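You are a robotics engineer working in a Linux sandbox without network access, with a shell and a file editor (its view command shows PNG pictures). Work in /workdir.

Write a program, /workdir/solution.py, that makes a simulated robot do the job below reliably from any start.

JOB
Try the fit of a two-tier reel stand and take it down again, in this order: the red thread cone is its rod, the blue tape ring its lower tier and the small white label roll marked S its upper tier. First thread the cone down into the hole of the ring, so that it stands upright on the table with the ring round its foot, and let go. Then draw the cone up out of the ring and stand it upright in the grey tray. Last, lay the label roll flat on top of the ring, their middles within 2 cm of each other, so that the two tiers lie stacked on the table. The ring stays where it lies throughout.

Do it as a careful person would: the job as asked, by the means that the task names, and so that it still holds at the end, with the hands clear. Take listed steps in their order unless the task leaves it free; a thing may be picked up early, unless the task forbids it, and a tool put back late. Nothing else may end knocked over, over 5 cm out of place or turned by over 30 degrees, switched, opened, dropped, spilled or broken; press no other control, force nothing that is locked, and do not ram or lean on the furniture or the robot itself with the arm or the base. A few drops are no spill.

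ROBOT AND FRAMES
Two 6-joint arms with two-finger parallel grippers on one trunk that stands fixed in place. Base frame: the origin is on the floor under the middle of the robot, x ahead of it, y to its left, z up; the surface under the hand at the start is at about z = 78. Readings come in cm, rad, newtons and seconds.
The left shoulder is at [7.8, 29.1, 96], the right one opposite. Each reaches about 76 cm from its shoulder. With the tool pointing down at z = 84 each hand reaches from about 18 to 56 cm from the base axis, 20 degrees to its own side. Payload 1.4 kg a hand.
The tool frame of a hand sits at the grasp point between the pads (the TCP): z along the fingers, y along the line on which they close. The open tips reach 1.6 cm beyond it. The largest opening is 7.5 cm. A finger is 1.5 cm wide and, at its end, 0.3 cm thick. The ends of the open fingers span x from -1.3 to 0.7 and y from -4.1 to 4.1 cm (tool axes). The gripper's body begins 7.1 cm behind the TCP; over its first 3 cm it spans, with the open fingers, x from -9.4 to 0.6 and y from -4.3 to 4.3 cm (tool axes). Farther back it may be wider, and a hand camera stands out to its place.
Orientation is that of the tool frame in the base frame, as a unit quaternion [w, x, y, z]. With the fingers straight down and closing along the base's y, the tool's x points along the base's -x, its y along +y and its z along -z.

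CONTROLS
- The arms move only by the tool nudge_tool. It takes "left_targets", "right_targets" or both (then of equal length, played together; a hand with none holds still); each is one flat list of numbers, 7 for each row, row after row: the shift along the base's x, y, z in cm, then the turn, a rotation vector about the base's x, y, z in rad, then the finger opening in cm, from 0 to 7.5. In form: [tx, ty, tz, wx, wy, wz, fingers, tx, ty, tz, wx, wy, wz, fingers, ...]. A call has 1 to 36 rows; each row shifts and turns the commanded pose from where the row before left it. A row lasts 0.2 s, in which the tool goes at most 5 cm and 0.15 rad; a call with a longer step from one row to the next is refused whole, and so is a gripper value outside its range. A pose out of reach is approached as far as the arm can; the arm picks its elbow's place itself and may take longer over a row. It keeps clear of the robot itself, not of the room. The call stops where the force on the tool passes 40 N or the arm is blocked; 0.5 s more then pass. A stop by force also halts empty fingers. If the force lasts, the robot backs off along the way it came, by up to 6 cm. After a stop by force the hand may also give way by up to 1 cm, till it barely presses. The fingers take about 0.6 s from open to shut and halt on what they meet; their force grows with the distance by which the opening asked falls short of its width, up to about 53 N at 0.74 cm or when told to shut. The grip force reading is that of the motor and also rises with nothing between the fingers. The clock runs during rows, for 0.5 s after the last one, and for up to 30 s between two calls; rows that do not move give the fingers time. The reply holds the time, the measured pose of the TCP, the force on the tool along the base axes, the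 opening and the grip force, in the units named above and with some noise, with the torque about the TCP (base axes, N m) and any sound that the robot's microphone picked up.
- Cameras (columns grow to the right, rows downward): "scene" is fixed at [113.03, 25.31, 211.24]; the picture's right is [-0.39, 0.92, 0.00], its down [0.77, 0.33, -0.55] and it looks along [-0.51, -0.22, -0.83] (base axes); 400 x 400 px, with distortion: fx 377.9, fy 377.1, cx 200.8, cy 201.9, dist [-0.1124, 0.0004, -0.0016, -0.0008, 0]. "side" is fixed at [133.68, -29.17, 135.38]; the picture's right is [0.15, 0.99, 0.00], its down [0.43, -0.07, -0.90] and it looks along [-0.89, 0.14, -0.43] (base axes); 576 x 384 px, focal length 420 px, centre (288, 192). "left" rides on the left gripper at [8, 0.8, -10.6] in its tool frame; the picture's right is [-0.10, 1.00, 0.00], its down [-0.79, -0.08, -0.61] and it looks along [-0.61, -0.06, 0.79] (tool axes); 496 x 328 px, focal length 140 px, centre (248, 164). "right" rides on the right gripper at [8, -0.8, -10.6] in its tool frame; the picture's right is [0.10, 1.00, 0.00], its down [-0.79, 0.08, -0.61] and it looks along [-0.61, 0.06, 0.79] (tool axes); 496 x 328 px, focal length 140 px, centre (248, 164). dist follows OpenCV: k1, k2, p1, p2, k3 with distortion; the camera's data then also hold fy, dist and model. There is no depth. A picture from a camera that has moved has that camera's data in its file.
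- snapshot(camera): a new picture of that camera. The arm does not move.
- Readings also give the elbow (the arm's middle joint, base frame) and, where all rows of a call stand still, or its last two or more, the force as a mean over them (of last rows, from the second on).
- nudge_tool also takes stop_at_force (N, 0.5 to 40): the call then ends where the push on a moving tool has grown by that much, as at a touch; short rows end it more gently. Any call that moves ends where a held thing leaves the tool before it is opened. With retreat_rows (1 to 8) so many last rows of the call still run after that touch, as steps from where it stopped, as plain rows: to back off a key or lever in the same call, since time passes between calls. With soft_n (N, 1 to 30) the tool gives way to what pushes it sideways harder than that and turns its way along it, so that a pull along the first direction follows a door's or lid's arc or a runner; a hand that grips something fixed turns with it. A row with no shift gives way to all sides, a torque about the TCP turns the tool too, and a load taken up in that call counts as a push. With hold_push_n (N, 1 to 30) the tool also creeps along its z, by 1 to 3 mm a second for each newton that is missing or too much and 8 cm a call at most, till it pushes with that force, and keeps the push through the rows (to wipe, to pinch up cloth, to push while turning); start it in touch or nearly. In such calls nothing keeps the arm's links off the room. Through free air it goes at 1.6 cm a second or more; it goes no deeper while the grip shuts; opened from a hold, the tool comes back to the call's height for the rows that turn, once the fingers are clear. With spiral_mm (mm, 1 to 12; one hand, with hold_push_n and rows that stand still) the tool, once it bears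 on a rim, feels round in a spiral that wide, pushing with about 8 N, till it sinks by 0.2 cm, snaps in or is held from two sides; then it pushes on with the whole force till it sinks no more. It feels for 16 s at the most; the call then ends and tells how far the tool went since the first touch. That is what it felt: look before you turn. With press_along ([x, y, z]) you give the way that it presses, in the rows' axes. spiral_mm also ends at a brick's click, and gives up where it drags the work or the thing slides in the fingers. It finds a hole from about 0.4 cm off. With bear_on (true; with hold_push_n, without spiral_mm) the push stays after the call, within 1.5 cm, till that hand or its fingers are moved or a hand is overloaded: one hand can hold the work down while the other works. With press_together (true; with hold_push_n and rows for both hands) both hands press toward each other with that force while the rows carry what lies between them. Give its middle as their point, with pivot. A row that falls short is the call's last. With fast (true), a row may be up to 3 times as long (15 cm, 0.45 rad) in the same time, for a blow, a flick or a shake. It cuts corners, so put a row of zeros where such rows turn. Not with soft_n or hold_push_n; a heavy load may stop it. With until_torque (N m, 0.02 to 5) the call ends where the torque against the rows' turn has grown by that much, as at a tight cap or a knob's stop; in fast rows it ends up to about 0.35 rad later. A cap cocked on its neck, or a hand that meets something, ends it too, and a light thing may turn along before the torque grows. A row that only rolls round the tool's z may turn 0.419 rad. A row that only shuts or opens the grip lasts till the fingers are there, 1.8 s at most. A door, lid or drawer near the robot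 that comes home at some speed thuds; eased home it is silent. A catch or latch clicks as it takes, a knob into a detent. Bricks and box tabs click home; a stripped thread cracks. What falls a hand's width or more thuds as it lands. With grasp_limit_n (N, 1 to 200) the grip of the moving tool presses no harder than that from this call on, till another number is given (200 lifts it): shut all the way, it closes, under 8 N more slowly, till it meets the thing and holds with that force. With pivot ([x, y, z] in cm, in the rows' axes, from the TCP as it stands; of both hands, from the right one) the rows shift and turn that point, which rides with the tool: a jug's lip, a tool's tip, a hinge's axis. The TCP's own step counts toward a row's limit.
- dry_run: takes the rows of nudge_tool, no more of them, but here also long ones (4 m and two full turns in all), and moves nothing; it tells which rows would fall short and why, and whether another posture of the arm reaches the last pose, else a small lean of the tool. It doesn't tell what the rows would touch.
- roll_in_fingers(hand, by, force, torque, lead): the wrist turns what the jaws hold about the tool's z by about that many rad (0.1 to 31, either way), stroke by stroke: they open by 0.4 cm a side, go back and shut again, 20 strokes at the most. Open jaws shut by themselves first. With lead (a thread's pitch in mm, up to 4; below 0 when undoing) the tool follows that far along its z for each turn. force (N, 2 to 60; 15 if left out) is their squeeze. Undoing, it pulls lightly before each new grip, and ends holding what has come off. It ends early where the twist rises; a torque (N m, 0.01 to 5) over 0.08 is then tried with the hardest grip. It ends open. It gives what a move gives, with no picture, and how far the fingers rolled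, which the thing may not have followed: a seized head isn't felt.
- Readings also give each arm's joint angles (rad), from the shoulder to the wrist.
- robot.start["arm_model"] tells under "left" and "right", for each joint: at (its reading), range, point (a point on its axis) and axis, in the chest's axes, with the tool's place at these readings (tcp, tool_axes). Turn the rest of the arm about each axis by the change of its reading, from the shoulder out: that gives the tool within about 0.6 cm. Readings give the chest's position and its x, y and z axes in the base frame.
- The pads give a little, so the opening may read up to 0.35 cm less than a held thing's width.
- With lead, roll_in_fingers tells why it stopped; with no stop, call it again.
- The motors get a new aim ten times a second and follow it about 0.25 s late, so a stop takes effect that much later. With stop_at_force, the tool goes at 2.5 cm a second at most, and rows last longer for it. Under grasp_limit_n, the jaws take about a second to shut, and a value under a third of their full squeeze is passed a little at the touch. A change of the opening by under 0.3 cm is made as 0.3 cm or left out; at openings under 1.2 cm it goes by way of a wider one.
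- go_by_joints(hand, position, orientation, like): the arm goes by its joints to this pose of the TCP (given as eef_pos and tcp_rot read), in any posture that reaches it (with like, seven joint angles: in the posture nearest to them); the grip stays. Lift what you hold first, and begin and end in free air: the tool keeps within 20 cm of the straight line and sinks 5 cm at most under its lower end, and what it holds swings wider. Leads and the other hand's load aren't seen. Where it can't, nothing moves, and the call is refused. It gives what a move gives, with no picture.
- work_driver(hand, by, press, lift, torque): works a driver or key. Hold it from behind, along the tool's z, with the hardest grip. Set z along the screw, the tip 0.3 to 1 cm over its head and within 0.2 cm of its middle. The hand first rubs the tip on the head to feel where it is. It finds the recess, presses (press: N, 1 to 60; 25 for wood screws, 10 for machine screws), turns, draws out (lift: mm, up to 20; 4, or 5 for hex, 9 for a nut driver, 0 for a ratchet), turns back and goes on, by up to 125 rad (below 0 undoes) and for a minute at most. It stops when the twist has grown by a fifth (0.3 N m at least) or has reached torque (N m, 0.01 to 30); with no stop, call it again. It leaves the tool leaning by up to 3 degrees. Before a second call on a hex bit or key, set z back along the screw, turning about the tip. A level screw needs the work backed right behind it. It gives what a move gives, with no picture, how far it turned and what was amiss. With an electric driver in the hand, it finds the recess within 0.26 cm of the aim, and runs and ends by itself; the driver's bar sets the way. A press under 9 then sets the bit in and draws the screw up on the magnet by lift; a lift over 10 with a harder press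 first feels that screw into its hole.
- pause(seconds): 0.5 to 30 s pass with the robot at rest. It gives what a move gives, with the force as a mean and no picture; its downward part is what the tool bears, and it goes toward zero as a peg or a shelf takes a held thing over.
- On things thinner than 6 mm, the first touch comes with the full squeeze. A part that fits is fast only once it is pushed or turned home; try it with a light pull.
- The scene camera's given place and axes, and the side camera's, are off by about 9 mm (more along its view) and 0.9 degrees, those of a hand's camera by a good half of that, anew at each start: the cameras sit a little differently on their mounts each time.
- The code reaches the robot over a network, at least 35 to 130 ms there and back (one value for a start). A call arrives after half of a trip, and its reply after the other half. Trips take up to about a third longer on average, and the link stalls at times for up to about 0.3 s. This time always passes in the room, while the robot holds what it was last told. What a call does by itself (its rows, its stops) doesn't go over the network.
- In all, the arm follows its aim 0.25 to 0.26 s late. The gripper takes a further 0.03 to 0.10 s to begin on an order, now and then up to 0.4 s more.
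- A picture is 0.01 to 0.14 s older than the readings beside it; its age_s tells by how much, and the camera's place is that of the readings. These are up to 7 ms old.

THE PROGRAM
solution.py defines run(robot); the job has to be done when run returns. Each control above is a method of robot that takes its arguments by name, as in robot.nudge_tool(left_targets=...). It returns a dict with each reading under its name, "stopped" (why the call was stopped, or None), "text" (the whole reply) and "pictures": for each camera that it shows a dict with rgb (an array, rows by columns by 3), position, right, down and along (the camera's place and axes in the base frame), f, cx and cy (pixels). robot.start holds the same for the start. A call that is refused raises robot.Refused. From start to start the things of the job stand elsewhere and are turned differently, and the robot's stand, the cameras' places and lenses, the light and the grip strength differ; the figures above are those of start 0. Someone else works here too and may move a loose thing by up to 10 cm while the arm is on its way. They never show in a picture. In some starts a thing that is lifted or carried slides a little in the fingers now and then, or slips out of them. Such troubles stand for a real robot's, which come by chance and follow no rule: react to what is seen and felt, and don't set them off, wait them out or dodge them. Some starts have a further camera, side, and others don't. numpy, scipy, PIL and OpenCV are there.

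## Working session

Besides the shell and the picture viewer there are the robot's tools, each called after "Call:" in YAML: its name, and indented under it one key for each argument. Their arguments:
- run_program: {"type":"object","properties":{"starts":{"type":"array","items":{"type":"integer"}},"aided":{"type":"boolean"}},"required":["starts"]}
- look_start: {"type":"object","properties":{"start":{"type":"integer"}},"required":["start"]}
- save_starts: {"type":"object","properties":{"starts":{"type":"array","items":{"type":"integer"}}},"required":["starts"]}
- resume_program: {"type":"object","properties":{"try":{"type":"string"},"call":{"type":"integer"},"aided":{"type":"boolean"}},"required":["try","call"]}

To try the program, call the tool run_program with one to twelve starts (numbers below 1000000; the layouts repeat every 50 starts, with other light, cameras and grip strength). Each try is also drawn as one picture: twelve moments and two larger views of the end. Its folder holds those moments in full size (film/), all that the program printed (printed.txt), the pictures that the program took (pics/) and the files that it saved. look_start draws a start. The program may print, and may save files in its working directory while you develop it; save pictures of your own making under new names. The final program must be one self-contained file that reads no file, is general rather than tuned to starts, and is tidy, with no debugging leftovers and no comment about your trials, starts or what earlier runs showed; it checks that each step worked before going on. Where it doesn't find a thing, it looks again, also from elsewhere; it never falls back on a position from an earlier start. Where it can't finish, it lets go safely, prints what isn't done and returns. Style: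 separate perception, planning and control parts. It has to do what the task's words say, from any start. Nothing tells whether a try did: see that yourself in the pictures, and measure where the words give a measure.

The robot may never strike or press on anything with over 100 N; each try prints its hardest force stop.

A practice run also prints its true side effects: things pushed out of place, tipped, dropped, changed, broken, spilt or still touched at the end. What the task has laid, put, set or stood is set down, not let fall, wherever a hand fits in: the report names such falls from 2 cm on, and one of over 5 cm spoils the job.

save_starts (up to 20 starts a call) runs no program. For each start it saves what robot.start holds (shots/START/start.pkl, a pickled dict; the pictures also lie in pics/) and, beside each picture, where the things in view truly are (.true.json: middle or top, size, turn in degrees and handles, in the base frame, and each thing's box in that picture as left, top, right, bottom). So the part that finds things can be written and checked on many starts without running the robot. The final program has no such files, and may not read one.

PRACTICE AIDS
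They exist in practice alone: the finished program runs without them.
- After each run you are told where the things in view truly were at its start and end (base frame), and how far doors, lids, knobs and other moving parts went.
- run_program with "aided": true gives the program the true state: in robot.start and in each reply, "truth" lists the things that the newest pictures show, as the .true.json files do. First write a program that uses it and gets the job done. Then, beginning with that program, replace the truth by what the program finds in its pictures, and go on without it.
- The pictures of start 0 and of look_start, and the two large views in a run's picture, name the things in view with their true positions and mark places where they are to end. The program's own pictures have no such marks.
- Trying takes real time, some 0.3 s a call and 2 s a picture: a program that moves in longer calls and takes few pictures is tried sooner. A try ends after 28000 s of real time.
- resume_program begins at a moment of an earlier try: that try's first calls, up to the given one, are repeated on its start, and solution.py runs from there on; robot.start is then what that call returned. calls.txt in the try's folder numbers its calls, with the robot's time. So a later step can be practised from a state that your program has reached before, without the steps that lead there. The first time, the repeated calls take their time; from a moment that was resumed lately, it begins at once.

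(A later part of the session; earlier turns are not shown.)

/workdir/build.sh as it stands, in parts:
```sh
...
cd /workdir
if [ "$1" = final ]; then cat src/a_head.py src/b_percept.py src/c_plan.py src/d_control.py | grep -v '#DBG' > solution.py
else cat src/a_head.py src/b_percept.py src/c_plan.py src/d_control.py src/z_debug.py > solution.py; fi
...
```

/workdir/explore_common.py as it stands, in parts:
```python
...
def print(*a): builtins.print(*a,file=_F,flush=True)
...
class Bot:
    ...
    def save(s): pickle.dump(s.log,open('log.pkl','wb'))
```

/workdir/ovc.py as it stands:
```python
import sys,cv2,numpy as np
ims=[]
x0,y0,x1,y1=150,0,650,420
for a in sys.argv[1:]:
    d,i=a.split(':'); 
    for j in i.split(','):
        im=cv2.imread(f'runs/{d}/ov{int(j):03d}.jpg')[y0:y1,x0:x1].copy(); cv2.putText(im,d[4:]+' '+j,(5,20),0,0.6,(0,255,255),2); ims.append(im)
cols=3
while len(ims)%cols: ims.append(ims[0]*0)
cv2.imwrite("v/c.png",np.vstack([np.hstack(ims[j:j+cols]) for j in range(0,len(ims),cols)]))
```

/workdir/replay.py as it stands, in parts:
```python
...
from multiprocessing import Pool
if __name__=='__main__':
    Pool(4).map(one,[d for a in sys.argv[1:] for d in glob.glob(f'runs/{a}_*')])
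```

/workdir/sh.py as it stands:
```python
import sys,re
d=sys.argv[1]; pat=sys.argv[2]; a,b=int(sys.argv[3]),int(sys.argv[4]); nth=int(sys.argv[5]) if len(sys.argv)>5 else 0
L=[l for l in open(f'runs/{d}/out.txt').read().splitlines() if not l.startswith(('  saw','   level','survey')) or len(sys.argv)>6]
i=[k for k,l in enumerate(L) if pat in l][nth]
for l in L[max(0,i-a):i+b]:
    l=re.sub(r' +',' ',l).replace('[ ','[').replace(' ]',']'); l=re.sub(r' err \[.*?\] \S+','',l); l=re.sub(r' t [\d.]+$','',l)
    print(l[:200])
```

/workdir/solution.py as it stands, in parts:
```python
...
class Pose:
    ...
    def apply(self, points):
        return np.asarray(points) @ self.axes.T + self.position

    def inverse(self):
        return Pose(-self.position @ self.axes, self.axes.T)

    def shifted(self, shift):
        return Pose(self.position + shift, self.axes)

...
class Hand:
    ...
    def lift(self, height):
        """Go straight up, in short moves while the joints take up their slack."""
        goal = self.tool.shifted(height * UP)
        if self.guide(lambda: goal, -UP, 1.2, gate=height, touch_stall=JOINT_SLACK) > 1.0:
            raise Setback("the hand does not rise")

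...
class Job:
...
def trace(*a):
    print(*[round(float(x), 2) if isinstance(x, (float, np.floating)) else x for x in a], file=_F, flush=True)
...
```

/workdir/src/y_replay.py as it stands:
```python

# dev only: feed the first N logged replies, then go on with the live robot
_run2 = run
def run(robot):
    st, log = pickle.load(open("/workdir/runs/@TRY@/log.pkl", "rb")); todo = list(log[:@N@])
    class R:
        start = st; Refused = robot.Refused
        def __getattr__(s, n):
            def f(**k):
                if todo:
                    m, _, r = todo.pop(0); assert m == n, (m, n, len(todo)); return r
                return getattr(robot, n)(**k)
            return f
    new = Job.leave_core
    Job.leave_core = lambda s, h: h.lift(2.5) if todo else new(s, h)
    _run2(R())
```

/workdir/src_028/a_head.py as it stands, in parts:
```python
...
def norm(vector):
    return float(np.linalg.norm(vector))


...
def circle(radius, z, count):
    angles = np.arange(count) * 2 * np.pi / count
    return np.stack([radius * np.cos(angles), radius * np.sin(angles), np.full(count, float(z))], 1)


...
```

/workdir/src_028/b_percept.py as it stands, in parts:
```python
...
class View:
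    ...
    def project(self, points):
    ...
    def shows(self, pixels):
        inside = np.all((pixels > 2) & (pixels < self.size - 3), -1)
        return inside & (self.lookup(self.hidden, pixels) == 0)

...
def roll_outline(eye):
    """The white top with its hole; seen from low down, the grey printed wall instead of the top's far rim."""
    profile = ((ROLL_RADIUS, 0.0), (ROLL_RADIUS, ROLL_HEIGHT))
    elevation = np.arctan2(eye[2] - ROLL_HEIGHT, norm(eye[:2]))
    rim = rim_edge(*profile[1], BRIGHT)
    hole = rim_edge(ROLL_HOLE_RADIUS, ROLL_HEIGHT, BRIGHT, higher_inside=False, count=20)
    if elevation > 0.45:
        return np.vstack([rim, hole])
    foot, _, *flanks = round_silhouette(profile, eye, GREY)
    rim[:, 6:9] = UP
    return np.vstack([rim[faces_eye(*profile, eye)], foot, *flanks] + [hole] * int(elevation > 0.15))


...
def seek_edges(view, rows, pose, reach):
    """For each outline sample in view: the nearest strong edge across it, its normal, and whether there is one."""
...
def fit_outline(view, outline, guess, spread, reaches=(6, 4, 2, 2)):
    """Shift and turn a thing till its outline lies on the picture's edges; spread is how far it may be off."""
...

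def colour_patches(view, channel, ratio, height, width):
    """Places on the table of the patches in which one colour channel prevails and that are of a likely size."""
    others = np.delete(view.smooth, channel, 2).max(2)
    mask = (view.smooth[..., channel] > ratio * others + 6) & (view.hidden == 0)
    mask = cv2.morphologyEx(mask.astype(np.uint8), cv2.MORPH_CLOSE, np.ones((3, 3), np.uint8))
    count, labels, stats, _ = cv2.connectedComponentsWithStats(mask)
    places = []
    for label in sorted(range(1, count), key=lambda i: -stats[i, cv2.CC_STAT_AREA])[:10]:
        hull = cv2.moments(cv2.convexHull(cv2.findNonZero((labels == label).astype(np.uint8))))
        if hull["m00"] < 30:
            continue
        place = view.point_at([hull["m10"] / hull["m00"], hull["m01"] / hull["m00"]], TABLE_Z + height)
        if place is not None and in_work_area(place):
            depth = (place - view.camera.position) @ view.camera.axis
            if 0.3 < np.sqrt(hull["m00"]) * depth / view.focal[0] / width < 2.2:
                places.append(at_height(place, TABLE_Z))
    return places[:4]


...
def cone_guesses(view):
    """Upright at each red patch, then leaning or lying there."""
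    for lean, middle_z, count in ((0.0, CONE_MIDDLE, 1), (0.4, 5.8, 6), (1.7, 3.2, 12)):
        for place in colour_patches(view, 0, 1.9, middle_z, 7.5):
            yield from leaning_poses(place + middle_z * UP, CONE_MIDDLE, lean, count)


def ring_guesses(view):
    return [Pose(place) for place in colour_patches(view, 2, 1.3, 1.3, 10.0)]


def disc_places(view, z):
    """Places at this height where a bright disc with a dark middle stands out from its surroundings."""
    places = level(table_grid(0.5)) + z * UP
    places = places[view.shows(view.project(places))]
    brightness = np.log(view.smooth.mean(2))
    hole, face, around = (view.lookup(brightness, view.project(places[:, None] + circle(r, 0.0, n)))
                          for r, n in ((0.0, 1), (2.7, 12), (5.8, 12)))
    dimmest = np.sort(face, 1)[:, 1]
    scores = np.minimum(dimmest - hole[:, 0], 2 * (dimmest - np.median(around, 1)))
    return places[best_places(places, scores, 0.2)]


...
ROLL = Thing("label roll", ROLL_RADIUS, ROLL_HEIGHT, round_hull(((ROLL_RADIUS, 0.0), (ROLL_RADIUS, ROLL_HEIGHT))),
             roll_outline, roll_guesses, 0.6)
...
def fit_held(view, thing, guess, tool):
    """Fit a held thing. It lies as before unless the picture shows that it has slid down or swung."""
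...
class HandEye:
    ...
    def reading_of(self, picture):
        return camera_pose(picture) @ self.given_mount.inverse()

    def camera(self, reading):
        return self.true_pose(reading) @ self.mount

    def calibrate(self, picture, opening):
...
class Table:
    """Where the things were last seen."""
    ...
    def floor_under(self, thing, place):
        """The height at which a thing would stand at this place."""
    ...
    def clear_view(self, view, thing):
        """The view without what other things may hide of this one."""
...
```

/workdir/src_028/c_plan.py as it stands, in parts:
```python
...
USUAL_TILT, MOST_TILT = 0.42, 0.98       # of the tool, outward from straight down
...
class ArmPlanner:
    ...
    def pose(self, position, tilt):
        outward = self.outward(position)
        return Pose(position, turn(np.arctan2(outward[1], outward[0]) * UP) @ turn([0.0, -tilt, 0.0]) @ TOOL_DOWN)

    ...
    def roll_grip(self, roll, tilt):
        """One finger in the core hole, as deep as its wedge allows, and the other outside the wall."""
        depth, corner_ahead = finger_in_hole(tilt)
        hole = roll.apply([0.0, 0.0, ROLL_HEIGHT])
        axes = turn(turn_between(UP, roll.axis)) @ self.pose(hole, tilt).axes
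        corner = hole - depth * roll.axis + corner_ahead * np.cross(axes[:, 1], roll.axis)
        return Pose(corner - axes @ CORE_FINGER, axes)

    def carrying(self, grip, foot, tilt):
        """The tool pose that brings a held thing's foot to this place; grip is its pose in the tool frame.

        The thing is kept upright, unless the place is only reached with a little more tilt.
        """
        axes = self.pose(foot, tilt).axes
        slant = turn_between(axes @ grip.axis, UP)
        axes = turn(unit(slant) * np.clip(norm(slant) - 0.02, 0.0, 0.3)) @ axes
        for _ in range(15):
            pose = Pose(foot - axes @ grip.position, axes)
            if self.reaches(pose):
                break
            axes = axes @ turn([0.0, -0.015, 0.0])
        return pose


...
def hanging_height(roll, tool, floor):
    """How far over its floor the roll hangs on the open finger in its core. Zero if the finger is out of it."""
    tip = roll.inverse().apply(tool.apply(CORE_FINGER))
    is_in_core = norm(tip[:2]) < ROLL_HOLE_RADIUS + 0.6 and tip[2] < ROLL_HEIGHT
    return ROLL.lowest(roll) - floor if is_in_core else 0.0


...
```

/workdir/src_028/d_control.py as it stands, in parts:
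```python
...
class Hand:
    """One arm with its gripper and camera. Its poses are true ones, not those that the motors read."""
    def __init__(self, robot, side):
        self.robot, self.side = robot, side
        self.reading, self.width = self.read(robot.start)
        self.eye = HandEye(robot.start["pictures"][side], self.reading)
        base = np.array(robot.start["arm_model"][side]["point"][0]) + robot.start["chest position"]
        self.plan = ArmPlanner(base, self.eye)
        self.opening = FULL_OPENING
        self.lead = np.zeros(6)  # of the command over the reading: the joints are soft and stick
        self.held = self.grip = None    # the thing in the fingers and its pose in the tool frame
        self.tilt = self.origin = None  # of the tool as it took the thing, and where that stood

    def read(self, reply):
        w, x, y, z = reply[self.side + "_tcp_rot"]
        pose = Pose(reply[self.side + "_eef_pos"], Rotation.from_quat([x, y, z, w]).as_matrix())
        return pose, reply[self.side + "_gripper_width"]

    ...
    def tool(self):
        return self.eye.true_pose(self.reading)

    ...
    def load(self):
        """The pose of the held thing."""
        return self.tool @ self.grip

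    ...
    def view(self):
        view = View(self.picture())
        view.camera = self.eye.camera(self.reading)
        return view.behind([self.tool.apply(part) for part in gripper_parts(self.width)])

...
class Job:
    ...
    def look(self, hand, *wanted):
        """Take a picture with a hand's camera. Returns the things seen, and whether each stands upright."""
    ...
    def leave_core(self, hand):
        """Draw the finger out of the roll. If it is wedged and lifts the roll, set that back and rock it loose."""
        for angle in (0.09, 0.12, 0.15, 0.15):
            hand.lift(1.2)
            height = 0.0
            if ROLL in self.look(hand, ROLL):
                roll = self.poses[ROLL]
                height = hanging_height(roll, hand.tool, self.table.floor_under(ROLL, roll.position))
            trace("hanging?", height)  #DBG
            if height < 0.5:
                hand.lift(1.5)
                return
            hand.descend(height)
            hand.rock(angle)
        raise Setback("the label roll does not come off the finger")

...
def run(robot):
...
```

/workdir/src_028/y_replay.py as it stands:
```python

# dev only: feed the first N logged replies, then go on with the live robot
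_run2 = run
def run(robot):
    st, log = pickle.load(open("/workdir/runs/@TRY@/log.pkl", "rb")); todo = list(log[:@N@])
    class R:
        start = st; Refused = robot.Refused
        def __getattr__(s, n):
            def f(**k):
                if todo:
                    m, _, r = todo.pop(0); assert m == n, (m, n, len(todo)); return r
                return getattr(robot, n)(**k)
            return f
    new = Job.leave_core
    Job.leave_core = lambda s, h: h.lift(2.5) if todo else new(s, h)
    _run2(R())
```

```bash
cd /workdir && python3 t14.py 028 | cut -c1-110; python3 sh.py 028_start209 'hanging' 14 75 0 | grep -v '^guide'
```

```text
028_start201   228 tilt 44 w 3.91 F 44 follow y -0.05 x -0.07 z 83.4 rise 0.0 tcp-roll 4.53
028_start202   196 tilt 25 w 3.78 F 38 follow y -0.70 x -0.09 z 83.4 rise 0.0 tcp-roll 3.55
028_start205   200 tilt 60 w 3.38 F 49 follow y 0.01 x 0.09 z 83.4 rise 0.0 tcp-roll 5.59
028_start207   183 tilt 36 w 3.68 F 41 follow y -0.01 x 0.06 z 83.4 rise 0.0 tcp-roll 4.07
028_start209   186 tilt 24 w 3.88 F 40 follow y -0.63 x 0.03 z 83.5 rise 6.8 tcp-roll 3.07
      028_start209 254 heard thud
028_start209   296 tilt 25 w 3.81 F 41 follow y -0.29 x -0.15 z 83.4 rise 0.0 tcp-roll 3.22
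028_start211   190 tilt 23 w 3.57 F 41 follow y -0.81 x -0.00 z 83.4 rise 0.0 tcp-roll 2.98
028_start212   183 tilt 26 w 3.83 F 39 follow y -0.72 x 0.04 z 83.4 rise 0.0 tcp-roll 3.34
028_start214   194 tilt 27 w 3.96 F 42 follow y -0.61 x 0.20 z 83.4 rise 0.0 tcp-roll 3.27
028_start218   194 tilt 31 w 3.75 F 34 follow y 0.00 x 0.05 z 83.4 rise 0.0 tcp-roll 3.30
028_start221   180 tilt 25 w 3.47 F 42 follow y -0.00 x 0.04 z 83.4 rise 0.0 tcp-roll 3.82
028_start222   174 tilt 34 w 3.81 F 40 follow y -0.05 x -0.07 z 83.4 rise 0.0 tcp-roll 3.34
028_start223   190 tilt 27 w 3.96 F 40 follow y -0.63 x -0.15 z 83.6 rise -0.2 tcp-roll 3.54
LOOK 183 right tcp [54.52 -8.39 87.42] roll* [55.69 -10.55 81.53] ax[0.1 -0.4] T[55.9, -11.0] z81.5 t0 | ring [55.56 -10.66 78.] T[55.7, -11.1] z78.0 t0
 send [-0.12 -0.09 -0.6] moved [-0.19 -0.13 -0.92] lead [-0.38 0.86 0.36] F [4.6, 2.0, -0.7] w 3.88 39.8
LOOK 185 right tcp [54.25 -8.51 86.44] roll* [55.41 -10.68 80.54] ax[0.4 -0.4] T[55.6, -11.1] z80.5 t1 | ring [55.58 -10.67 78.] T[55.7, -11.1] z78.0 t0
 send [0. 0. 0.] moved [0.03 0.01 0.05] lead [-0.41 0.85 0.31] F [-3.7, -2.0, -2.2] w 5.18 0.1
 send [0. 0. 0.6] moved [-0.04 -0.03 0.33] lead [-0.37 0.88 0.58] F [0.7, 0.0, -3.4] w 5.18 0.1
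 send [0.04 0.03 0.87] moved [-0.05 0.01 0.43] lead [-0.28 0.9 1.02] F [-4.0, -2.2, -3.7] w 5.18 0.1
 send [0.09 0.02 0.44] moved [0.21 0.08 0.67] lead [-0.4 0.84 0.79] F [-4.4, -2.8, -3.3] w 5.18 0.1
LOOK 190 right tcp [54.36 -8.43 87.9] 
hanging? 0.0
 send [0. 0. 0.6] moved [0.02 -0.12 0.44] lead [-0.42 0.96 0.95] F [5.1, 2.6, -2.2] w 5.18 0.0
 send [-0.02 0.12 1.04] moved [-0.02 0.17 0.88] lead [-0.42 0.91 1.11] F [-4.7, -3.3, -3.9] w 5.18 0.2
 send [-0. -0.05 0.18] moved [-0.01 0.01 0.25] lead [-0.42 0.86 1.04] F [-6.4, -3.8, -4.1] w 5.18 0.0
 send [-3.65 -1.63 4.] moved [-3.24 -1.53 3.83] lead [-0.83 0.75 1.21] F [6.9, 2.3, -0.2] w 5.18 0.0
 send [-4.96 -5.52 3.48] moved [-5.2 -5.42 3.81] lead [-0.58 0.65 0.89] F [6.3, 3.5, 0.0] w 5.18 0.1
LOOK 196 right tcp [45.81 -15.35 97.09] 
LOOK 198 right tcp [45.77 -15.35 97.03] 
 send [-7.2 -15.29 6.08] moved [-6.94 -15.12 6.16] lead [-0.84 0.48 0.81] F [-1.7, 1.6, -7.5] w 5.18 0.0
LOOK 201 right tcp [38.79 -30.43 103.18] roll [50.05 -15.5 78.] T[39.0, -33.4] z97.3 t1
placed? True [-5.59 -4.76]
 send [7.37 15.28 -5.99] moved [6.84 14.73 -5.58] lead [-0.3 1.03 0.4] F [-4.1, -1.0, -3.5] w 5.18 0.1
LOOK 203 right tcp [45.53 -15.7 97.57] ring [55.59 -11.07 78.] T[55.7, -11.1] z78.0 t0
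LOOK 205 right tcp [45.53 -15.7 97.59] 
 send [-7.24 -15.33 6.02] moved [-6.58 -14.77 5.58] lead [-0.96 0.48 0.84] F [1.5, 0.8, -3.8] w 5.18 0.1
LOOK 208 right tcp [38.91 -30.44 103.14] roll [49.87 -15.78 80.45] T[39.1, -33.4] z97.3 t1
placed? True [-5.78 -4.64]
 send [1.45 10.79 -5.98] moved [1.29 10.52 -5.05] lead [-0.8 0.75 -0.09] F [1.2, 0.4, 0.3] w 5.18 0.1
LOOK 210 right tcp [40.15 -19.91 98.06] 
LOOK 212 right tcp [40.15 -19.91 98.06] 
 send [-1.36 -10.83 6.03] moved [-1.27 -10.53 5.67] lead [-0.89 0.45 0.27] F [-2.0, 1.4, -4.2] w 5.18 0.1
LOOK 215 right tcp [38.86 -30.39 103.72] roll [49.86 -15.76 80.45] T[39.2, -33.4] z97.9 t1
== put label roll tape ring tilt 24.06
 send [0. 0. 0.] moved [0.03 -0.05 0.01] lead [-0.92 0.5 0.26] F [-3.3, 1.0, -3.9] w 5.18 0.0
 send [10.33 16.51 -11.12] moved [10.01 16.03 -11.1] lead [-0.6 0.98 0.23] F [-10.1, -3.4, -5.2] w 5.18 0.2
LOOK 218 right tcp [48.85 -14.4 92.64] 
!! SETBACK the label roll is out of sight
 send [0. 0. 0.] moved [0.04 0.04 0.02] lead [-0.65 0.95 0.22] F [-5.2, -1.8, -3.1] w 5.18 0.0
 send [0. 0. 0.6] moved [0.21 0.09 0.59] lead [-0.86 0.86 0.23] F [-5.0, -3.0, -4.0] w 5.18 0.0
 send [-0.21 -0.09 0.61] moved [-0.27 -0.1 0.06] lead [-0.8 0.87 0.78] F [-1.5, -1.7, -4.3] w 5.18 0.1
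 send [0.06 0.01 0.55] moved [0.2 0.08 0.67] lead [-0.94 0.8 0.66] F [8.2, 1.6, -0.6] w 5.18 0.2
LOOK 223 right tcp [49. -14.27 93.97] 
hanging? 0.0
 send [0. 0. 0.6] moved [-0.11 -0.13 0.2] lead [-0.82 0.93 1.05] F [-2.7, 0.1, -5.1] w 5.18 0.0
 send [0.11 0.13 0.8] moved [0.18 0.19 0.96] lead [-0.89 0.86 0.9] F [-1.8, -1.8, -5.8] w 5.18 0.0
 send [-0.07 -0.06 0.34] moved [0.01 -0.04 0.01] lead [-0.96 0.84 1.22] F [0.1, 0.7, -3.9] w 5.18 0.1
 send [-0.08 -0.02 0.33] moved [-0.18 -0.03 0.14] lead [-0.86 0.85 1.41] F [-5.3, -2.5, -6.1] w 5.18 0.0
 send [0.1 0.01 0.19] moved [0.11 -0.01 0.43] lead [-0.86 0.87 1.17] F [2.7, -0.1, -3.1] w 5.18 0.1
 send [-3.76 -1.37 4.] moved [-3.24 -1.22 4.49] lead [-1.38 0.72 0.68] F [5.7, 1.5, 0.4] w 5.18 0.0
 send [-4.99 -4.36 -2.88] moved [-5.47 -4.25 -2.77] lead [-0.9 0.61 0.57] F [5.3, 2.5, -0.3] w 5.18 0.0
LOOK 231 right tcp [40.25 -19.75 97.42] 
LOOK 233 right tcp [40.25 -19.75 97.42] 
 send [-1.35 -10.85 6.01] moved [-1.19 -10.77 6.02] lead [-1.07 0.53 0.56] F [-1.8, 0.8, -6.0] w 5.18 0.0
LOOK 236 right tcp [39.01 -30.48 103.42] ring [55.67 -12.06 78.] T[55.7, -11.1] z78.0 t0
 send [-3.13 -13.96 0.02] moved [-3.03 -13.81 0.24] lead [-1.18 0.38 0.34] F [-4.5, 3.6, -6.6] w 5.18 0.0
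LOOK 239 right tcp [35.94 -44.24 103.66] roll [50.05 -17.19 78.] T[34.9, -47.1] z97.9 t0
== put label roll tape ring tilt 24.06
 send [0. 0. 0.] moved [0.04 -0.06 0.01] lead [-1.22 0.44 0.33] F [-2.1, 1.3, -4.3] w 5.18 0.0
 send [13.8 29.04 -13.58] moved [13.48 28.38 -13.45] lead [-0.9 1.1 0.19] F [2.8, 0.7, -1.9] w 5.18 0.0
LOOK 242 right tcp [49.42 -15.9 90.34] ring [55.71 -11.06 78.] T[55.7, -11.1] z78.0 t0
!! SETBACK the label roll is out of sight
 send [0. 0. 0.] moved [0.06 0.01 0.] lead [-0.97 1.1 0.19] F [-1.4, -0.4, -2.7] w 5.18 0.0
 send [0. 0. 0.6] moved [-0.03 0. 0.19] lead [-0.94 1.1 0.6] F [-3.5, -0.8, -4.3] w 5.18 0.1
 send [0.03 0. 0.79] moved [0.05 -0.02 0.64] lead [-0.96 1.12 0.75] F [-3.1, -1.5, -3.3] w 5.18 0.1
 send [-0.02 0.02 0.37] moved [0.02 -0.06 0.16] lead [-1. 1.2 0.96] F [3.3, 1.3, -2.9] w 5.18 0.1
 send [-0.04 0.08 0.21] moved [-0.05 0.11 0.13] lead [-0.99 1.17 1.04] F [3.1, 1.1, -1.7] w 5.18 0.2
```

```bash
cd /workdir && python3 ovc.py 028_start209:185,190,196,201,208,239; python3 sh.py 028_start209 'LOOK 185' 4 1 0 1; python3 sh.py 028_start209 'LOOK 190' 4 1 0 1;  python3 sh.py 028_start209 'LOOK 201' 4 1 0 1
```

```text
 send [-0.12 -0.09 -0.6] moved [-0.19 -0.13 -0.92] lead [-0.38 0.86 0.36] F [4.6, 2.0, -0.7] w 3.88 39.8
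 saw label roll [55.41 -10.68 80.56] lean 0.5 sup 0.94 seen 0.81
 saw tape ring [55.56 -10.68 78.04] lean 0.1 sup 0.86 seen 0.43
 level [0.04 -0.14 -0.03] sd [0.14 0.93 1.03] chi 0.09
LOOK 185 right tcp [54.25 -8.51 86.44] roll* [55.41 -10.68 80.54] ax[0.4 -0.4] T[55.6, -11.1] z80.5 t1 | ring [55.58 -10.67 78.] T[55.7, -11.1] z78.0 t0
 send [0.04 0.03 0.87] moved [-0.05 0.01 0.43] lead [-0.28 0.9 1.02] F [-4.0, -2.2, -3.7] w 5.18 0.1
guide to_go 0.44 aside 0.09 stall 0.71
 send [0.09 0.02 0.44] moved [0.21 0.08 0.67] lead [-0.4 0.84 0.79] F [-4.4, -2.8, -3.3] w 5.18 0.1
guide to_go -0.23 aside 0.13 stall 0.0
LOOK 190 right tcp [54.36 -8.43 87.9] 
survey label roll None None
 send [-7.2 -15.29 6.08] moved [-6.94 -15.12 6.16] lead [-0.84 0.48 0.81] F [-1.7, 1.6, -7.5] w 5.18 0.0
 saw label roll [50.05 -15.5 80.08] lean 0.8 sup 0.64 seen 1.00
 level [2.08 0.4 0.72] sd [0.36 1.21 1.4] chi 7.3
LOOK 201 right tcp [38.79 -30.43 103.18] roll [50.05 -15.5 78.] T[39.0, -33.4] z97.3 t1
```

View /workdir/v/c.png

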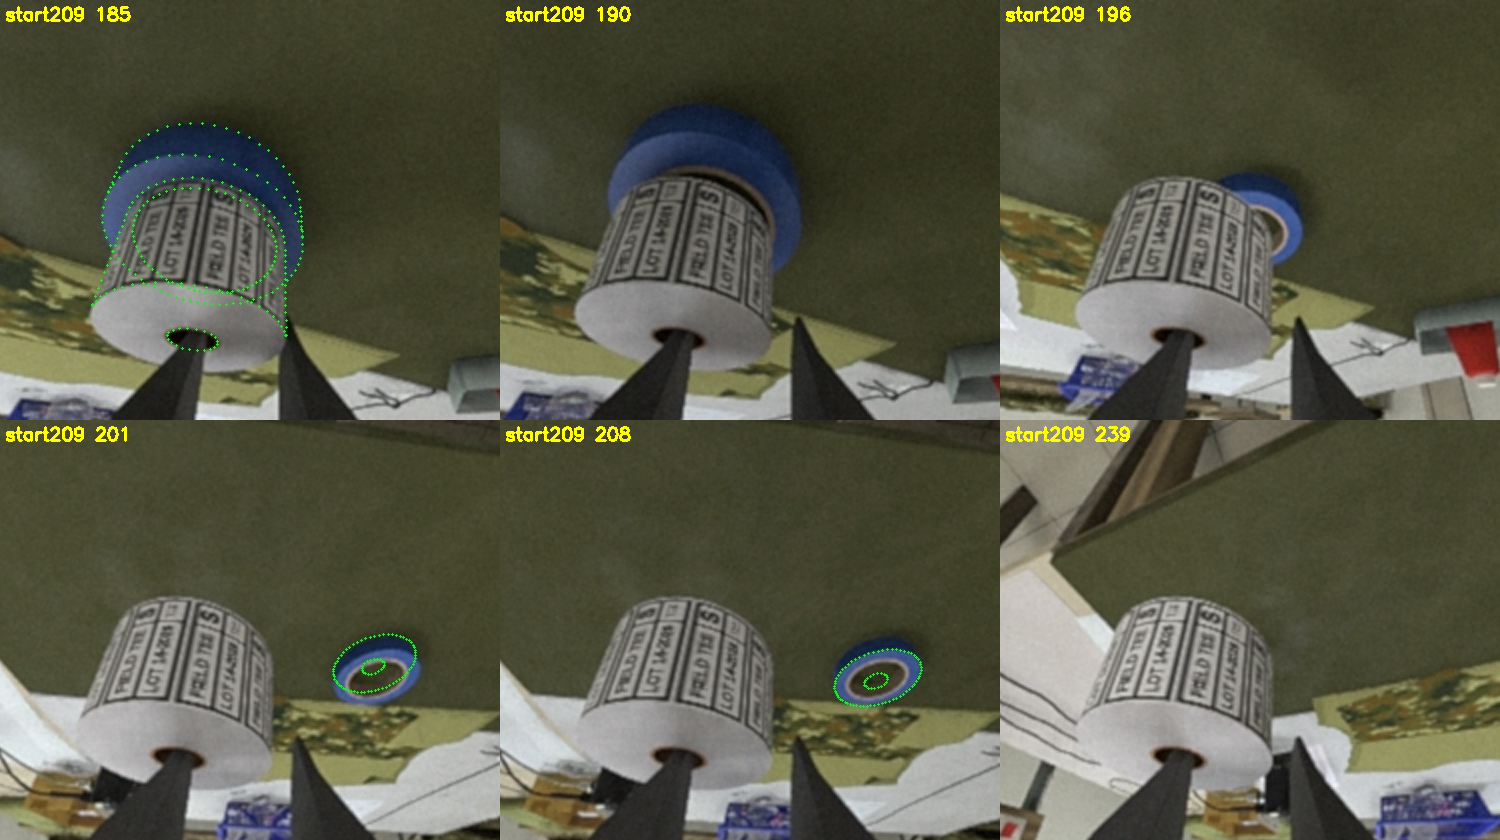

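```bash
cd /workdir && python3 - <<'EOF'
def edit(p, pairs):
    s=open(p).read()
    for old,new in pairs:
        assert s.count(old)==1,(p,old,s.count(old))
        s=s.replace(old,new)
    open(p,'w').write(s)

edit('src/b_percept.py',[
('''def colour_patches(view, channel, ratio, height, width):
    """Places on the table of the patches in which one colour channel prevails and that are of a likely size."""
    others = np.delete(view.smooth, channel, 2).max(2)
    mask = (view.smooth[..., channel] > ratio * others + 6) & (view.hidden == 0)
    mask = cv2.morphologyEx(mask.astype(np.uint8), cv2.MORPH_CLOSE, np.ones((3, 3), np.uint8))
''','''def red_mask(view):
    return view.smooth[..., 0] > 1.9 * view.smooth[..., 1:].max(2) + 6


def blue_mask(view):
    return view.smooth[..., 2] > 1.3 * view.smooth[..., :2].max(2) + 6


def colour_patches(view, mask, height, width):
    """Places on the table of those patches of a mask that are of a likely size."""
    mask = (mask & (view.hidden == 0)).astype(np.uint8)
    mask = cv2.morphologyEx(mask, cv2.MORPH_CLOSE, np.ones((3, 3), np.uint8))
'''),
('colour_patches(view, 0, 1.9, middle_z, 7.5)','colour_patches(view, red_mask(view), middle_z, 7.5)'),
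('colour_patches(view, 2, 1.3, 1.3, 10.0)','colour_patches(view, blue_mask(view), 1.3, 10.0)'),
('''where a bright disc with a dark middle''','''where a white disc with a dark middle'''),
('''    brightness = np.log(view.smooth.mean(2))
''','''    brightness = np.log(view.smooth.mean(2)) - 2.0 * blue_mask(view)
'''),
])
edit('src/c_plan.py',[
('''    def carrying(self, grip, foot, tilt):''','''    def roll_on_finger(self, tool, tilt):
        """Where the roll is if it has stayed wedged on the finger as that opened."""
        roll = Pose(tool.position)
        return (tool @ self.roll_grip(roll, tilt).inverse() @ roll).shifted(-0.6 * tool.axes[:, 1])

    def carrying(self, grip, foot, tilt):'''),
])
edit('src/d_control.py',[
('''        self.held = self.grip = None    # the thing in the fingers and its pose in the tool frame
        self.tilt = self.origin = None  # of the tool as it took the thing, and where that stood
''','''        self.held = self.grip = None  # the thing in the fingers and its pose in the tool frame
        self.origin = None            # where that stood
        self.tilt = USUAL_TILT        # of the tool as it took the thing
'''),
('''            height = 0.0
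            if ROLL in self.look(hand, ROLL):
                roll = self.poses[ROLL]
                height = hanging_height(roll, hand.tool, self.table.floor_under(ROLL, roll.position))
            trace("hanging?", height)  #DBG
''','''            fit = fit_held(hand.view(), ROLL, hand.plan.roll_on_finger(hand.tool, hand.tilt), hand.tool)
            height = hanging_height(fit.pose, hand.tool, self.table.floor_under(ROLL, fit.pose.position)) if fit else 0
            trace("hanging?", fit and fit.pose.position, fit and fit.support, height)  #DBG
'''),
])
EOF
./build.sh final && cp solution.py v/fin.py && cat > t15.py <<'EOF'
import sys,glob,pickle,numpy as np,re,time
sys.path.insert(0,'v'); import fin as S
np.set_printoptions(precision=2,suppress=True)
class Rb:
    def __init__(s,st): s.start=st
for a in sys.argv[1:]:
  for d in sorted(glob.glob(f'runs/{a}_*'),key=lambda x:int(x.split('start')[1])):
    st,log=pickle.load(open(d+'/log.pkl','rb'))
    h=S.Hand(Rb(st),'right'); op=7.5; since=None; w=7.5; out=[]; prevop=7.5
    tilts=[float(l.split()[-1]) for l in open(d+'/out.txt') if l.startswith('== put label')]; h.tilt=np.radians(tilts[-1])
    for i,(n,k,r) in enumerate(log):
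        if n=='nudge_tool' and 'right_targets' in k:
            op=k['right_targets'][-1]; w=r['right_gripper_width']
            if prevop==0 and op>0: since=0
            if op==0: since=None
            prevop=op
        if n=='snapshot' and k['camera']=='right':
            p=r['pictures']['right']
            if not h.eye.is_calibrated: h.eye.calibrate(p,w); continue
            if since is None: continue
            h.width=w; h.picture=lambda p=p:p; h.reading=h.eye.reading_of(p)
            T=[t for t in r['truth'] if t['name']=='label roll']
            tz=T[0]['centre'][2]-2.9 if T else np.nan
            if since>0 and not tz>81: since+=1; continue
            g=h.plan.roll_on_finger(h.tool,h.tilt); t0=time.time()
            f=S.fit_held(h.view(),S.ROLL,g,h.tool)
            if f:
                tip=f.pose.inverse().apply(h.tool.apply(S.CORE_FINGER))
                out.append(f"{i+1}: T{tz:.1f} sup{f.support:.2f} d{(f.pose.position-g.position)@h.tool.axes[:,1]:.1f},{(f.pose.position-g.position)[2]:.1f} dep{S.ROLL_HEIGHT-tip[2]:.1f} h{S.hanging_height(f.pose,h.tool,80.45):.1f} {time.time()-t0:.1f}s")
            else: out.append(f"{i+1}: T{tz:.1f} none")
            since+=1
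    print(d[5:],' | '.join(out))
EOF
python3 t15.py 028 027; python3 t15.py 023 | grep -E 'start161'
```

```text
028_start201 232: T80.5 sup0.94 d0.8,-1.4 dep0.1 h0.6 0.3s
028_start202 200: T80.5 sup1.00 d0.2,-1.1 dep0.4 h0.0 0.3s
028_start205 205: T80.5 none
028_start207 186: T80.5 sup1.00 d0.6,-1.9 dep-0.4 h0.0 0.3s
028_start209 190: T82.0 sup0.84 d0.2,-0.0 dep1.6 h1.6 0.3s | 196: T91.3 sup0.91 d0.2,-0.0 dep1.6 h10.6 0.3s | 198: T91.3 sup0.93 d0.2,-0.0 dep1.6 h10.5 0.0s | 201: T97.5 sup0.91 d0.2,0.1 dep1.7 h16.9 0.0s | 203: T91.8 sup0.95 d0.2,-0.0 dep1.6 h11.0 0.0s | 205: T91.8 sup0.97 d0.2,-0.0 dep1.6 h11.0 0.0s | 208: T97.4 sup0.92 d0.2,0.1 dep1.7 h16.9 0.0s | 210: T92.4 sup0.93 d0.2,-0.0 dep1.6 h11.5 0.0s | 212: T92.4 sup0.97 d0.2,-0.0 dep1.6 h11.5 0.0s | 215: T98.0 sup0.91 d0.2,-0.0 dep1.6 h17.4 0.3s | 218: T86.9 sup0.97 d0.2,-0.0 dep1.6 h6.3 0.0s | 223: T88.1 sup0.97 d0.2,-0.0 dep1.6 h7.6 0.0s | 231: T91.7 sup0.99 d0.2,-0.0 dep1.6 h10.9 0.0s | 233: T91.7 sup0.99 d0.2,-0.0 dep1.6 h10.9 0.0s | 236: T97.7 sup0.89 d0.2,0.0 dep1.6 h17.2 0.3s | 239: T97.9 sup0.74 d0.2,-0.1 dep1.5 h17.3 0.3s | 242: T84.5 sup0.91 d0.3,0.0 dep1.6 h3.9 0.0s | 248: T85.5 sup0.93 d0.3,0.0 dep1.6 h5.0 0.0s | 301: T80.5 sup0.99 d0.5,-1.9 dep-0.2 h0.0 0.3s
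028_start211 194: T80.5 sup0.92 d-0.1,-1.9 dep-0.3 h0.0 0.3s
028_start212 187: T80.5 sup1.00 d0.1,-1.3 dep0.3 h0.2 0.3s
028_start214 198: T80.5 sup1.00 d0.2,-1.3 dep0.3 h0.2 0.3s
028_start218 196: T80.5 sup0.98 d0.9,-1.9 dep-0.3 h0.0 0.3s
028_start221 184: T80.5 sup1.00 d0.6,-1.9 dep-0.3 h0.0 0.3s
028_start222 178: T80.5 sup0.98 d0.7,-1.1 dep0.4 h0.3 0.3s
028_start223 194: T80.5 sup0.99 d0.4,-1.2 dep0.4 h0.4 0.3s
027_start161 202: T81.6 sup0.75 d0.0,-0.1 dep1.5 h0.9 0.0s
023_start161 206: T90.9 sup0.62 d0.0,-0.1 dep1.5 h9.7 0.3s | 210: T92.1 sup0.67 d0.1,-0.1 dep1.5 h10.9 0.3s | 279: T80.5 none
```

```bash
cd /workdir && cat > t16.py <<'EOF'
import sys,pickle,numpy as np,cv2
sys.path.insert(0,'v'); import fin as S
class Rb:
    def __init__(s,st): s.start=st
ims=[]
for a in sys.argv[1:]:
    d,js=a.split(':'); st,log=pickle.load(open(f'runs/{d}/log.pkl','rb'))
    h=S.Hand(Rb(st),'right'); w=7.5
    h.tilt=np.radians([float(l.split()[-1]) for l in open(f'runs/{d}/out.txt') if l.startswith('== put label')][-1])
    for i,(n,k,r) in enumerate(log):
        if n=='nudge_tool' and 'right_targets' in k: w=r['right_gripper_width']
        if n=='snapshot' and k['camera']=='right':
            p=r['pictures']['right']
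            if not h.eye.is_calibrated: h.eye.calibrate(p,w); continue
            if str(i+1) not in js.split(','): continue
            h.width=w; h.picture=lambda p=p:p; h.reading=h.eye.reading_of(p); v=h.view()
            g=h.plan.roll_on_finger(h.tool,h.tilt); f=S.fit_held(v,S.ROLL,g,h.tool); pose=f.pose if f else g
            eye=pose.inverse().apply(v.camera.position); rows=S.roll_outline(eye)
            print(d,i+1,f and (round(f.support,2),round(f.seen,2)),'elev %.2f'%np.arctan2(eye[2]-5.8,np.hypot(*eye[:2])))
            e,nn,found=S.seek_edges(v,rows,pose,2); px=v.project(pose.apply(rows[:,:3])); ok=found&(np.abs(np.sum((px-e)*nn,1))<0.9)
            im=cv2.resize(np.ascontiguousarray(v.rgb[...,::-1].astype(np.uint8)),None,fx=3,fy=3,interpolation=cv2.INTER_CUBIC)
            for u,o,s in zip(px,ok,v.shows(px)):
                if s: cv2.circle(im,(int(u[0]*3+1),int(u[1]*3+1)),2,(0,255,0) if o else (0,0,255),-1)
            ims.append(im[200:620,450:900])
while len(ims)%3: ims.append(ims[0]*0)
cv2.imwrite('v/c.png',np.vstack([np.hstack(ims[j:j+3]) for j in range(0,len(ims),3)]))
EOF
python3 t16.py 023_start161:206,210,279 027_start161:202 028_start209:190 028_start205:205
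```

```text
023_start161 206 (np.float64(0.62), np.float64(0.81)) elev 0.47
023_start161 210 (np.float64(0.67), np.float64(0.79)) elev 0.47
023_start161 279 None elev 0.45
027_start161 202 (np.float64(0.75), np.float64(0.8)) elev 0.45
028_start209 190 (np.float64(0.84), np.float64(0.91)) elev 0.43
028_start205 205 None elev 0.02
```

View /workdir/v/c.png

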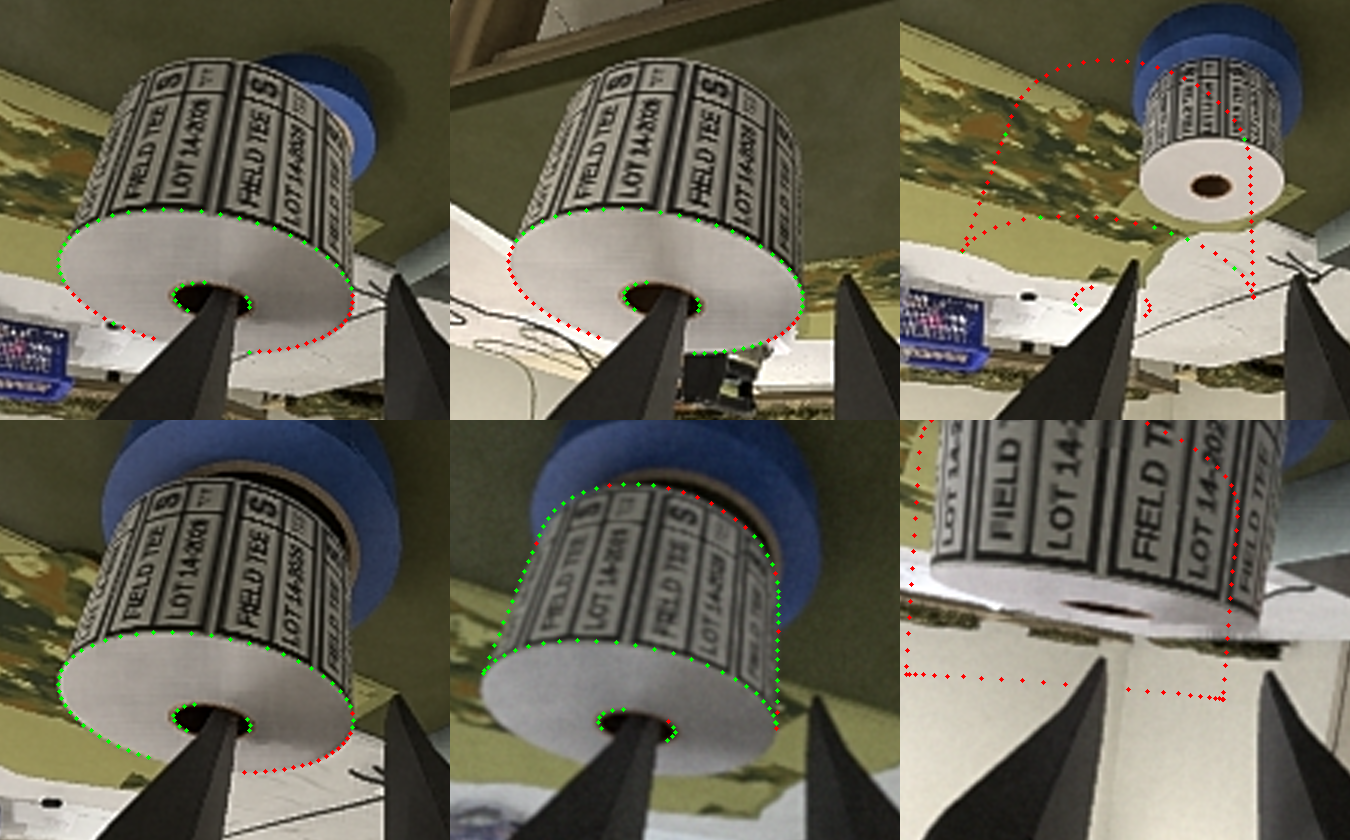

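```bash
cd /workdir && cat > t17.py <<'EOF'
import sys,glob,pickle,numpy as np,importlib,os
from multiprocessing import Pool
def load(srcdir):
    src=''.join(open(f'{srcdir}/{n}.py').read() for n in ('a_head','b_percept','c_plan','d_control'))
    src='\n'.join(l for l in src.splitlines() if '#DBG' not in l).replace('elevation > 0.45','elevation > TH[0]')+'\nTH=[0.45]\n'
    import types; m=types.ModuleType('m'); sys.modules['m']=m; exec(src,m.__dict__); return m
def one(a):
    d,srcdir=a; S=load(srcdir); st,log=pickle.load(open(d+'/log.pkl','rb')); todo=list(log); rec=[]
    class R:
        start=st
        class Refused(Exception): pass
        def __getattr__(s,n):
            def f(**k):
                m,_,r=todo.pop(0); assert m==n; return r
            return f
    obs=S.Table.observe
    def observe(self,view,eye,reading,wanted,held):
        seen=obs(self,view,eye,reading,wanted,held)
        if S.ROLL in seen:
            p=self.poses[S.ROLL]; e=p.inverse().apply(view.camera.position); el=np.arctan2(e[2]-5.8,np.hypot(*e[:2]))
            if 0.35<el<0.95:
                row=[el,held is S.ROLL,np.linalg.norm(e)]; ps=[]
                for th in (0.0,2.0):
                    S.TH[0]=th; f=S.fit_outline(self.clear_view(view,S.ROLL),S.roll_outline,p,[.3,.3,.4,.06,.06,0],(5,3,2,2)); row.append(f.support if f else 0); ps.append(f.pose.position if f else np.full(3,np.nan))
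                S.TH[0]=0.45; row+=[np.linalg.norm((ps[0]-ps[1])[:2]),(ps[1]-ps[0])[2]]; rec.append(row)
        return seen
    S.Table.observe=observe
    try: S.run(R())
    except (AssertionError,IndexError): print(d,'diverged',len(todo))
    return rec
if __name__=='__main__':
    jobs=[(d,'src_'+a) for a in ('023','028') for d in glob.glob(f'runs/{a}_*')]
    A=np.array(sum(Pool(4).map(one,jobs),[]),float); np.save('v/el.npy',A)
    for lo,hi in ((.35,.45),(.45,.5),(.5,.55),(.55,.62),(.62,.7),(.7,.8),(.8,.95)):
        B=A[(A[:,0]>=lo)&(A[:,0]<hi)]
        print(lo,hi,len(B),'held',int(B[:,1].sum()),'top sup p0/p10/p50',np.percentile(B[:,3],[0,10,50]).round(2),'wall',np.percentile(B[:,4],[0,10,50]).round(2),'dxy p50/p95',np.nanpercentile(B[:,5],[50,95]).round(2),'dz',np.nanpercentile(B[:,6],[5,50,95]).round(2))
EOF
OMP_NUM_THREADS=1 python3 t17.py
```

```text
0.35 0.45 149 held 111 top sup p0/p10/p50 [0.67 0.8  0.97] wall [0.77 0.89 0.98] dxy p50/p95 [0.08 0.14] dz [-0.02  0.01  0.06]
0.45 0.5 104 held 82 top sup p0/p10/p50 [0.8  0.86 0.98] wall [0.81 0.88 0.96] dxy p50/p95 [0.09 0.16] dz [-0.04  0.02  0.08]
0.5 0.55 108 held 75 top sup p0/p10/p50 [0.75 0.95 1.  ] wall [0.8  0.85 0.95] dxy p50/p95 [0.11 0.16] dz [-0.03  0.01  0.08]
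0.55 0.62 60 held 5 top sup p0/p10/p50 [0.91 0.97 1.  ] wall [0.81 0.85 0.95] dxy p50/p95 [0.09 0.13] dz [-0.03 -0.    0.04]
0.62 0.7 83 held 0 top sup p0/p10/p50 [0.13 0.99 1.  ] wall [0.12 0.85 0.97] dxy p50/p95 [0.08 0.17] dz [-0.13  0.    0.07]
0.7 0.8 34 held 0 top sup p0/p10/p50 [0.18 1.   1.  ] wall [0.15 0.84 0.98] dxy p50/p95 [0.08 0.13] dz [-0.11  0.    0.06]
0.8 0.95 12 held 0 top sup p0/p10/p50 [1. 1. 1.] wall [0.82 0.84 0.97] dxy p50/p95 [0.06 0.14] dz [-0.03  0.01  0.05]
```

```bash
cd /workdir && python3 sh.py 028_start214 'SETBACK' 16 3 0 | cut -c1-170; echo -----;  python3 sh.py 028_start201 'SETBACK' 16 3 1 | cut -c1-170
```

```text
guide to_go 5.01 aside 0.36 stall 0.0
 send [-0.35 -0.09 -1.21] moved [-0.28 -0.05 -1.08] lead [0.02 1.1 -0.77] F [0.7, -0.3, -1.4] w 5.51 26.2
LOOK 110 left tcp [51.26 16.82 89.81] cone* [51.05 16.92 82.3] ax[-0.9 -0.1] T[51.0, 17.0] z82.4 t0
guide to_go 3.9 aside 0.12 stall 0.0
 send [-0.08 -0.09 -0.6] moved [-0.05 -0.15 -0.26] lead [-0.01 1.16 -1.11] F [-0.4, 0.3, -0.7] w 5.51 27.0
LOOK 112 left tcp [51.21 16.71 89.54] cone* [51. 16.76 82.02] ax[-0.9 0.2] T[51.0, 16.9] z82.1 t1
guide to_go 3.62 aside 0.03 stall 0.34
 send [-0.03 0.02 -0.6] moved [0.01 -0.04 -0.27] lead [-0.05 1.22 -1.44] F [6.9, -1.9, -0.5] w 5.51 26.2
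LOOK 114 left tcp [51.18 16.69 89.16] cone* [51. 16.74 81.64] ax[-1.1 0.3] T[51.0, 16.9] z81.7 t1
guide to_go 3.25 aside 0.05 stall 0.67
 send [-0.01 0.05 -0.6] moved [0.03 0. -0.27] lead [-0.08 1.26 -1.77] F [1.3, -0.5, 0.0] w 5.51 26.5
LOOK 116 left tcp [51.17 16.69 88.85] cone* [51.01 16.76 81.33] ax[-1.2 0.2] T[51.0, 16.9] z81.4 t0
guide to_go 2.93 aside 0.04 stall 1.0
 send [0. 0.04 -0.67] moved [0.07 0.02 -0.28] lead [-0.14 1.29 -1.8] F [0.4, 0.0, 1.0] w 5.51 25.9
 send [0. 0. 1.11] moved [-0.2 0.09 0.26] lead [0.06 1.2 -0.95] F [-0.7, 0.5, -2.9] w 5.51 27.2
touch at 2.66
!! SETBACK the thread cone does not come down
 send [0. 0. 0.] moved [0. -0.02 -0.01] lead [0.06 1.22 -0.94] F [-3.5, -0.3, -2.1] w 5.51 26.6
guide to_go 1.5 aside 0.0 stall 0.0
-----
 send [-1.46 0.31 0.02] moved [-1.42 0.34 -1.03] lead [-1.03 -0.45 1.71] F [9.4, 0.5, -0.1] w 5.15 26.5
LOOK 142 left tcp [62.27 36.19 90.36] cone* [61.45 36. 82.38] ax[-0.3 0.8] T[61.5, 35.8] z82.4 t2
LOOK 143 left tcp [62.27 36.19 90.35] cone* [61.46 36.01 82.37] ax[-0.5 0.8] T[61.5, 35.8] z82.4 t2
guide to_go 3.96 aside 0.04 stall 0.0
 send [0.03 -0.02 -0.6] moved [0.05 0.05 -0.64] lead [-1.05 -0.52 1.75] F [13.2, 1.9, -0.1] w 5.15 26.1
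LOOK 145 left tcp [62.26 36.24 89.67] cone* [61.48 36.08 81.7] ax[-0.9 0.6] T[61.5, 35.8] z81.7 t1
guide to_go 3.3 aside 0.09 stall 0.0
 send [0.06 -0.07 -0.6] moved [0.06 -0.01 -0.59] lead [-1.05 -0.57 1.74] F [5.2, 0.8, -0.4] w 5.15 25.6
LOOK 147 left tcp [62.27 36.2 89.12] cone* [61.56 36.08 81.16] ax[-1.5 0.3] T[61.6, 35.9] z81.2 t1
guide to_go 2.76 aside 0.07 stall 0.0
 send [0.06 -0.03 -0.84] moved [0.17 0.07 -0.26] lead [-1.16 -0.67 1.16] F [4.1, 0.6, -0.6] w 5.15 26.2
LOOK 149 left tcp [62.38 36.22 88.85] cone* [61.73 36.1 80.88] ax[-2. 0.1] T[61.7, 35.9] z81.0 t1
guide to_go 2.49 aside 0.05 stall 0.58
 send [-0.03 -0.04 -1.11] moved [0.05 0.06 -0.17] lead [-1.24 -0.77 0.22] F [-3.0, 0.1, -1.1] w 5.15 25.8
 send [0. 0. 1.22] moved [-0.02 -0.08 0.73] lead [-1.22 -0.69 0.7] F [-8.0, -1.4, -3.0] w 5.15 25.6
touch at 2.32
!! SETBACK the thread cone does not come down
 send [0. 0. 0.] moved [0.01 0.01 0.01] lead [-1.23 -0.7 0.69] F [-7.2, -0.4, -2.1] w 5.15 25.6
guide to_go 1.5 aside 0.0 stall 0.0
```

```bash
cd /workdir && sed -i 's/if elevation > 0.45:/if elevation > 0.5:/' src/b_percept.py && ./build.sh final && cp solution.py v/fin.py && python3 t15.py 027 028 | cut -c1-200; python3 t15.py 023 | grep start161
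python3 - <<'EOF'
s=open('/workdir/src/y_replay.py').read()
s=s.replace("    new = Job.leave_core\n    Job.leave_core = lambda s, h: h.lift(2.5) if todo else new(s, h)\n","")
open('/workdir/src/y_replay.py','w').write(s)
EOF
./build.sh && sed 's/@TRY@/028_start209/; s/@N@/185/' src/y_replay.py >> solution.py && python3 -m py_compile solution.py
```

```text
027_start161 202: T81.6 sup0.80 d0.0,-0.1 dep1.5 h0.9 0.0s
028_start201 232: T80.5 sup0.94 d0.8,-1.4 dep0.1 h0.6 0.3s
028_start202 200: T80.5 sup1.00 d0.2,-1.1 dep0.5 h0.0 0.0s
028_start205 205: T80.5 none
028_start207 186: T80.5 sup0.96 d0.7,-1.8 dep-0.4 h0.0 0.3s
028_start209 190: T82.0 sup0.84 d0.2,-0.0 dep1.6 h1.6 0.3s | 196: T91.3 sup0.91 d0.2,-0.0 dep1.6 h10.6 0.3s | 198: T91.3 sup0.93 d0.2,-0.0 dep1.6 h10.5 0.0s | 201: T97.5 sup0.91 d0.2,0.1 dep1.7 h16.9 
028_start211 194: T80.5 sup0.92 d-0.1,-1.9 dep-0.3 h0.0 0.3s
028_start212 187: T80.5 sup1.00 d0.1,-1.3 dep0.3 h0.2 0.0s
028_start214 198: T80.5 sup1.00 d0.2,-1.3 dep0.3 h0.2 0.3s
028_start218 196: T80.5 sup0.98 d0.9,-1.9 dep-0.3 h0.0 0.3s
028_start221 184: T80.5 sup1.00 d0.6,-1.9 dep-0.3 h0.0 0.3s
028_start222 178: T80.5 sup0.97 d0.7,-1.1 dep0.5 h0.3 0.3s
028_start223 194: T80.5 sup0.99 d0.4,-1.2 dep0.4 h0.4 0.3s
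023_start161 206: T90.9 sup0.77 d0.0,-0.1 dep1.5 h9.8 0.0s | 210: T92.1 sup0.95 d0.1,-0.1 dep1.5 h10.9 0.0s | 279: T80.5 none
```

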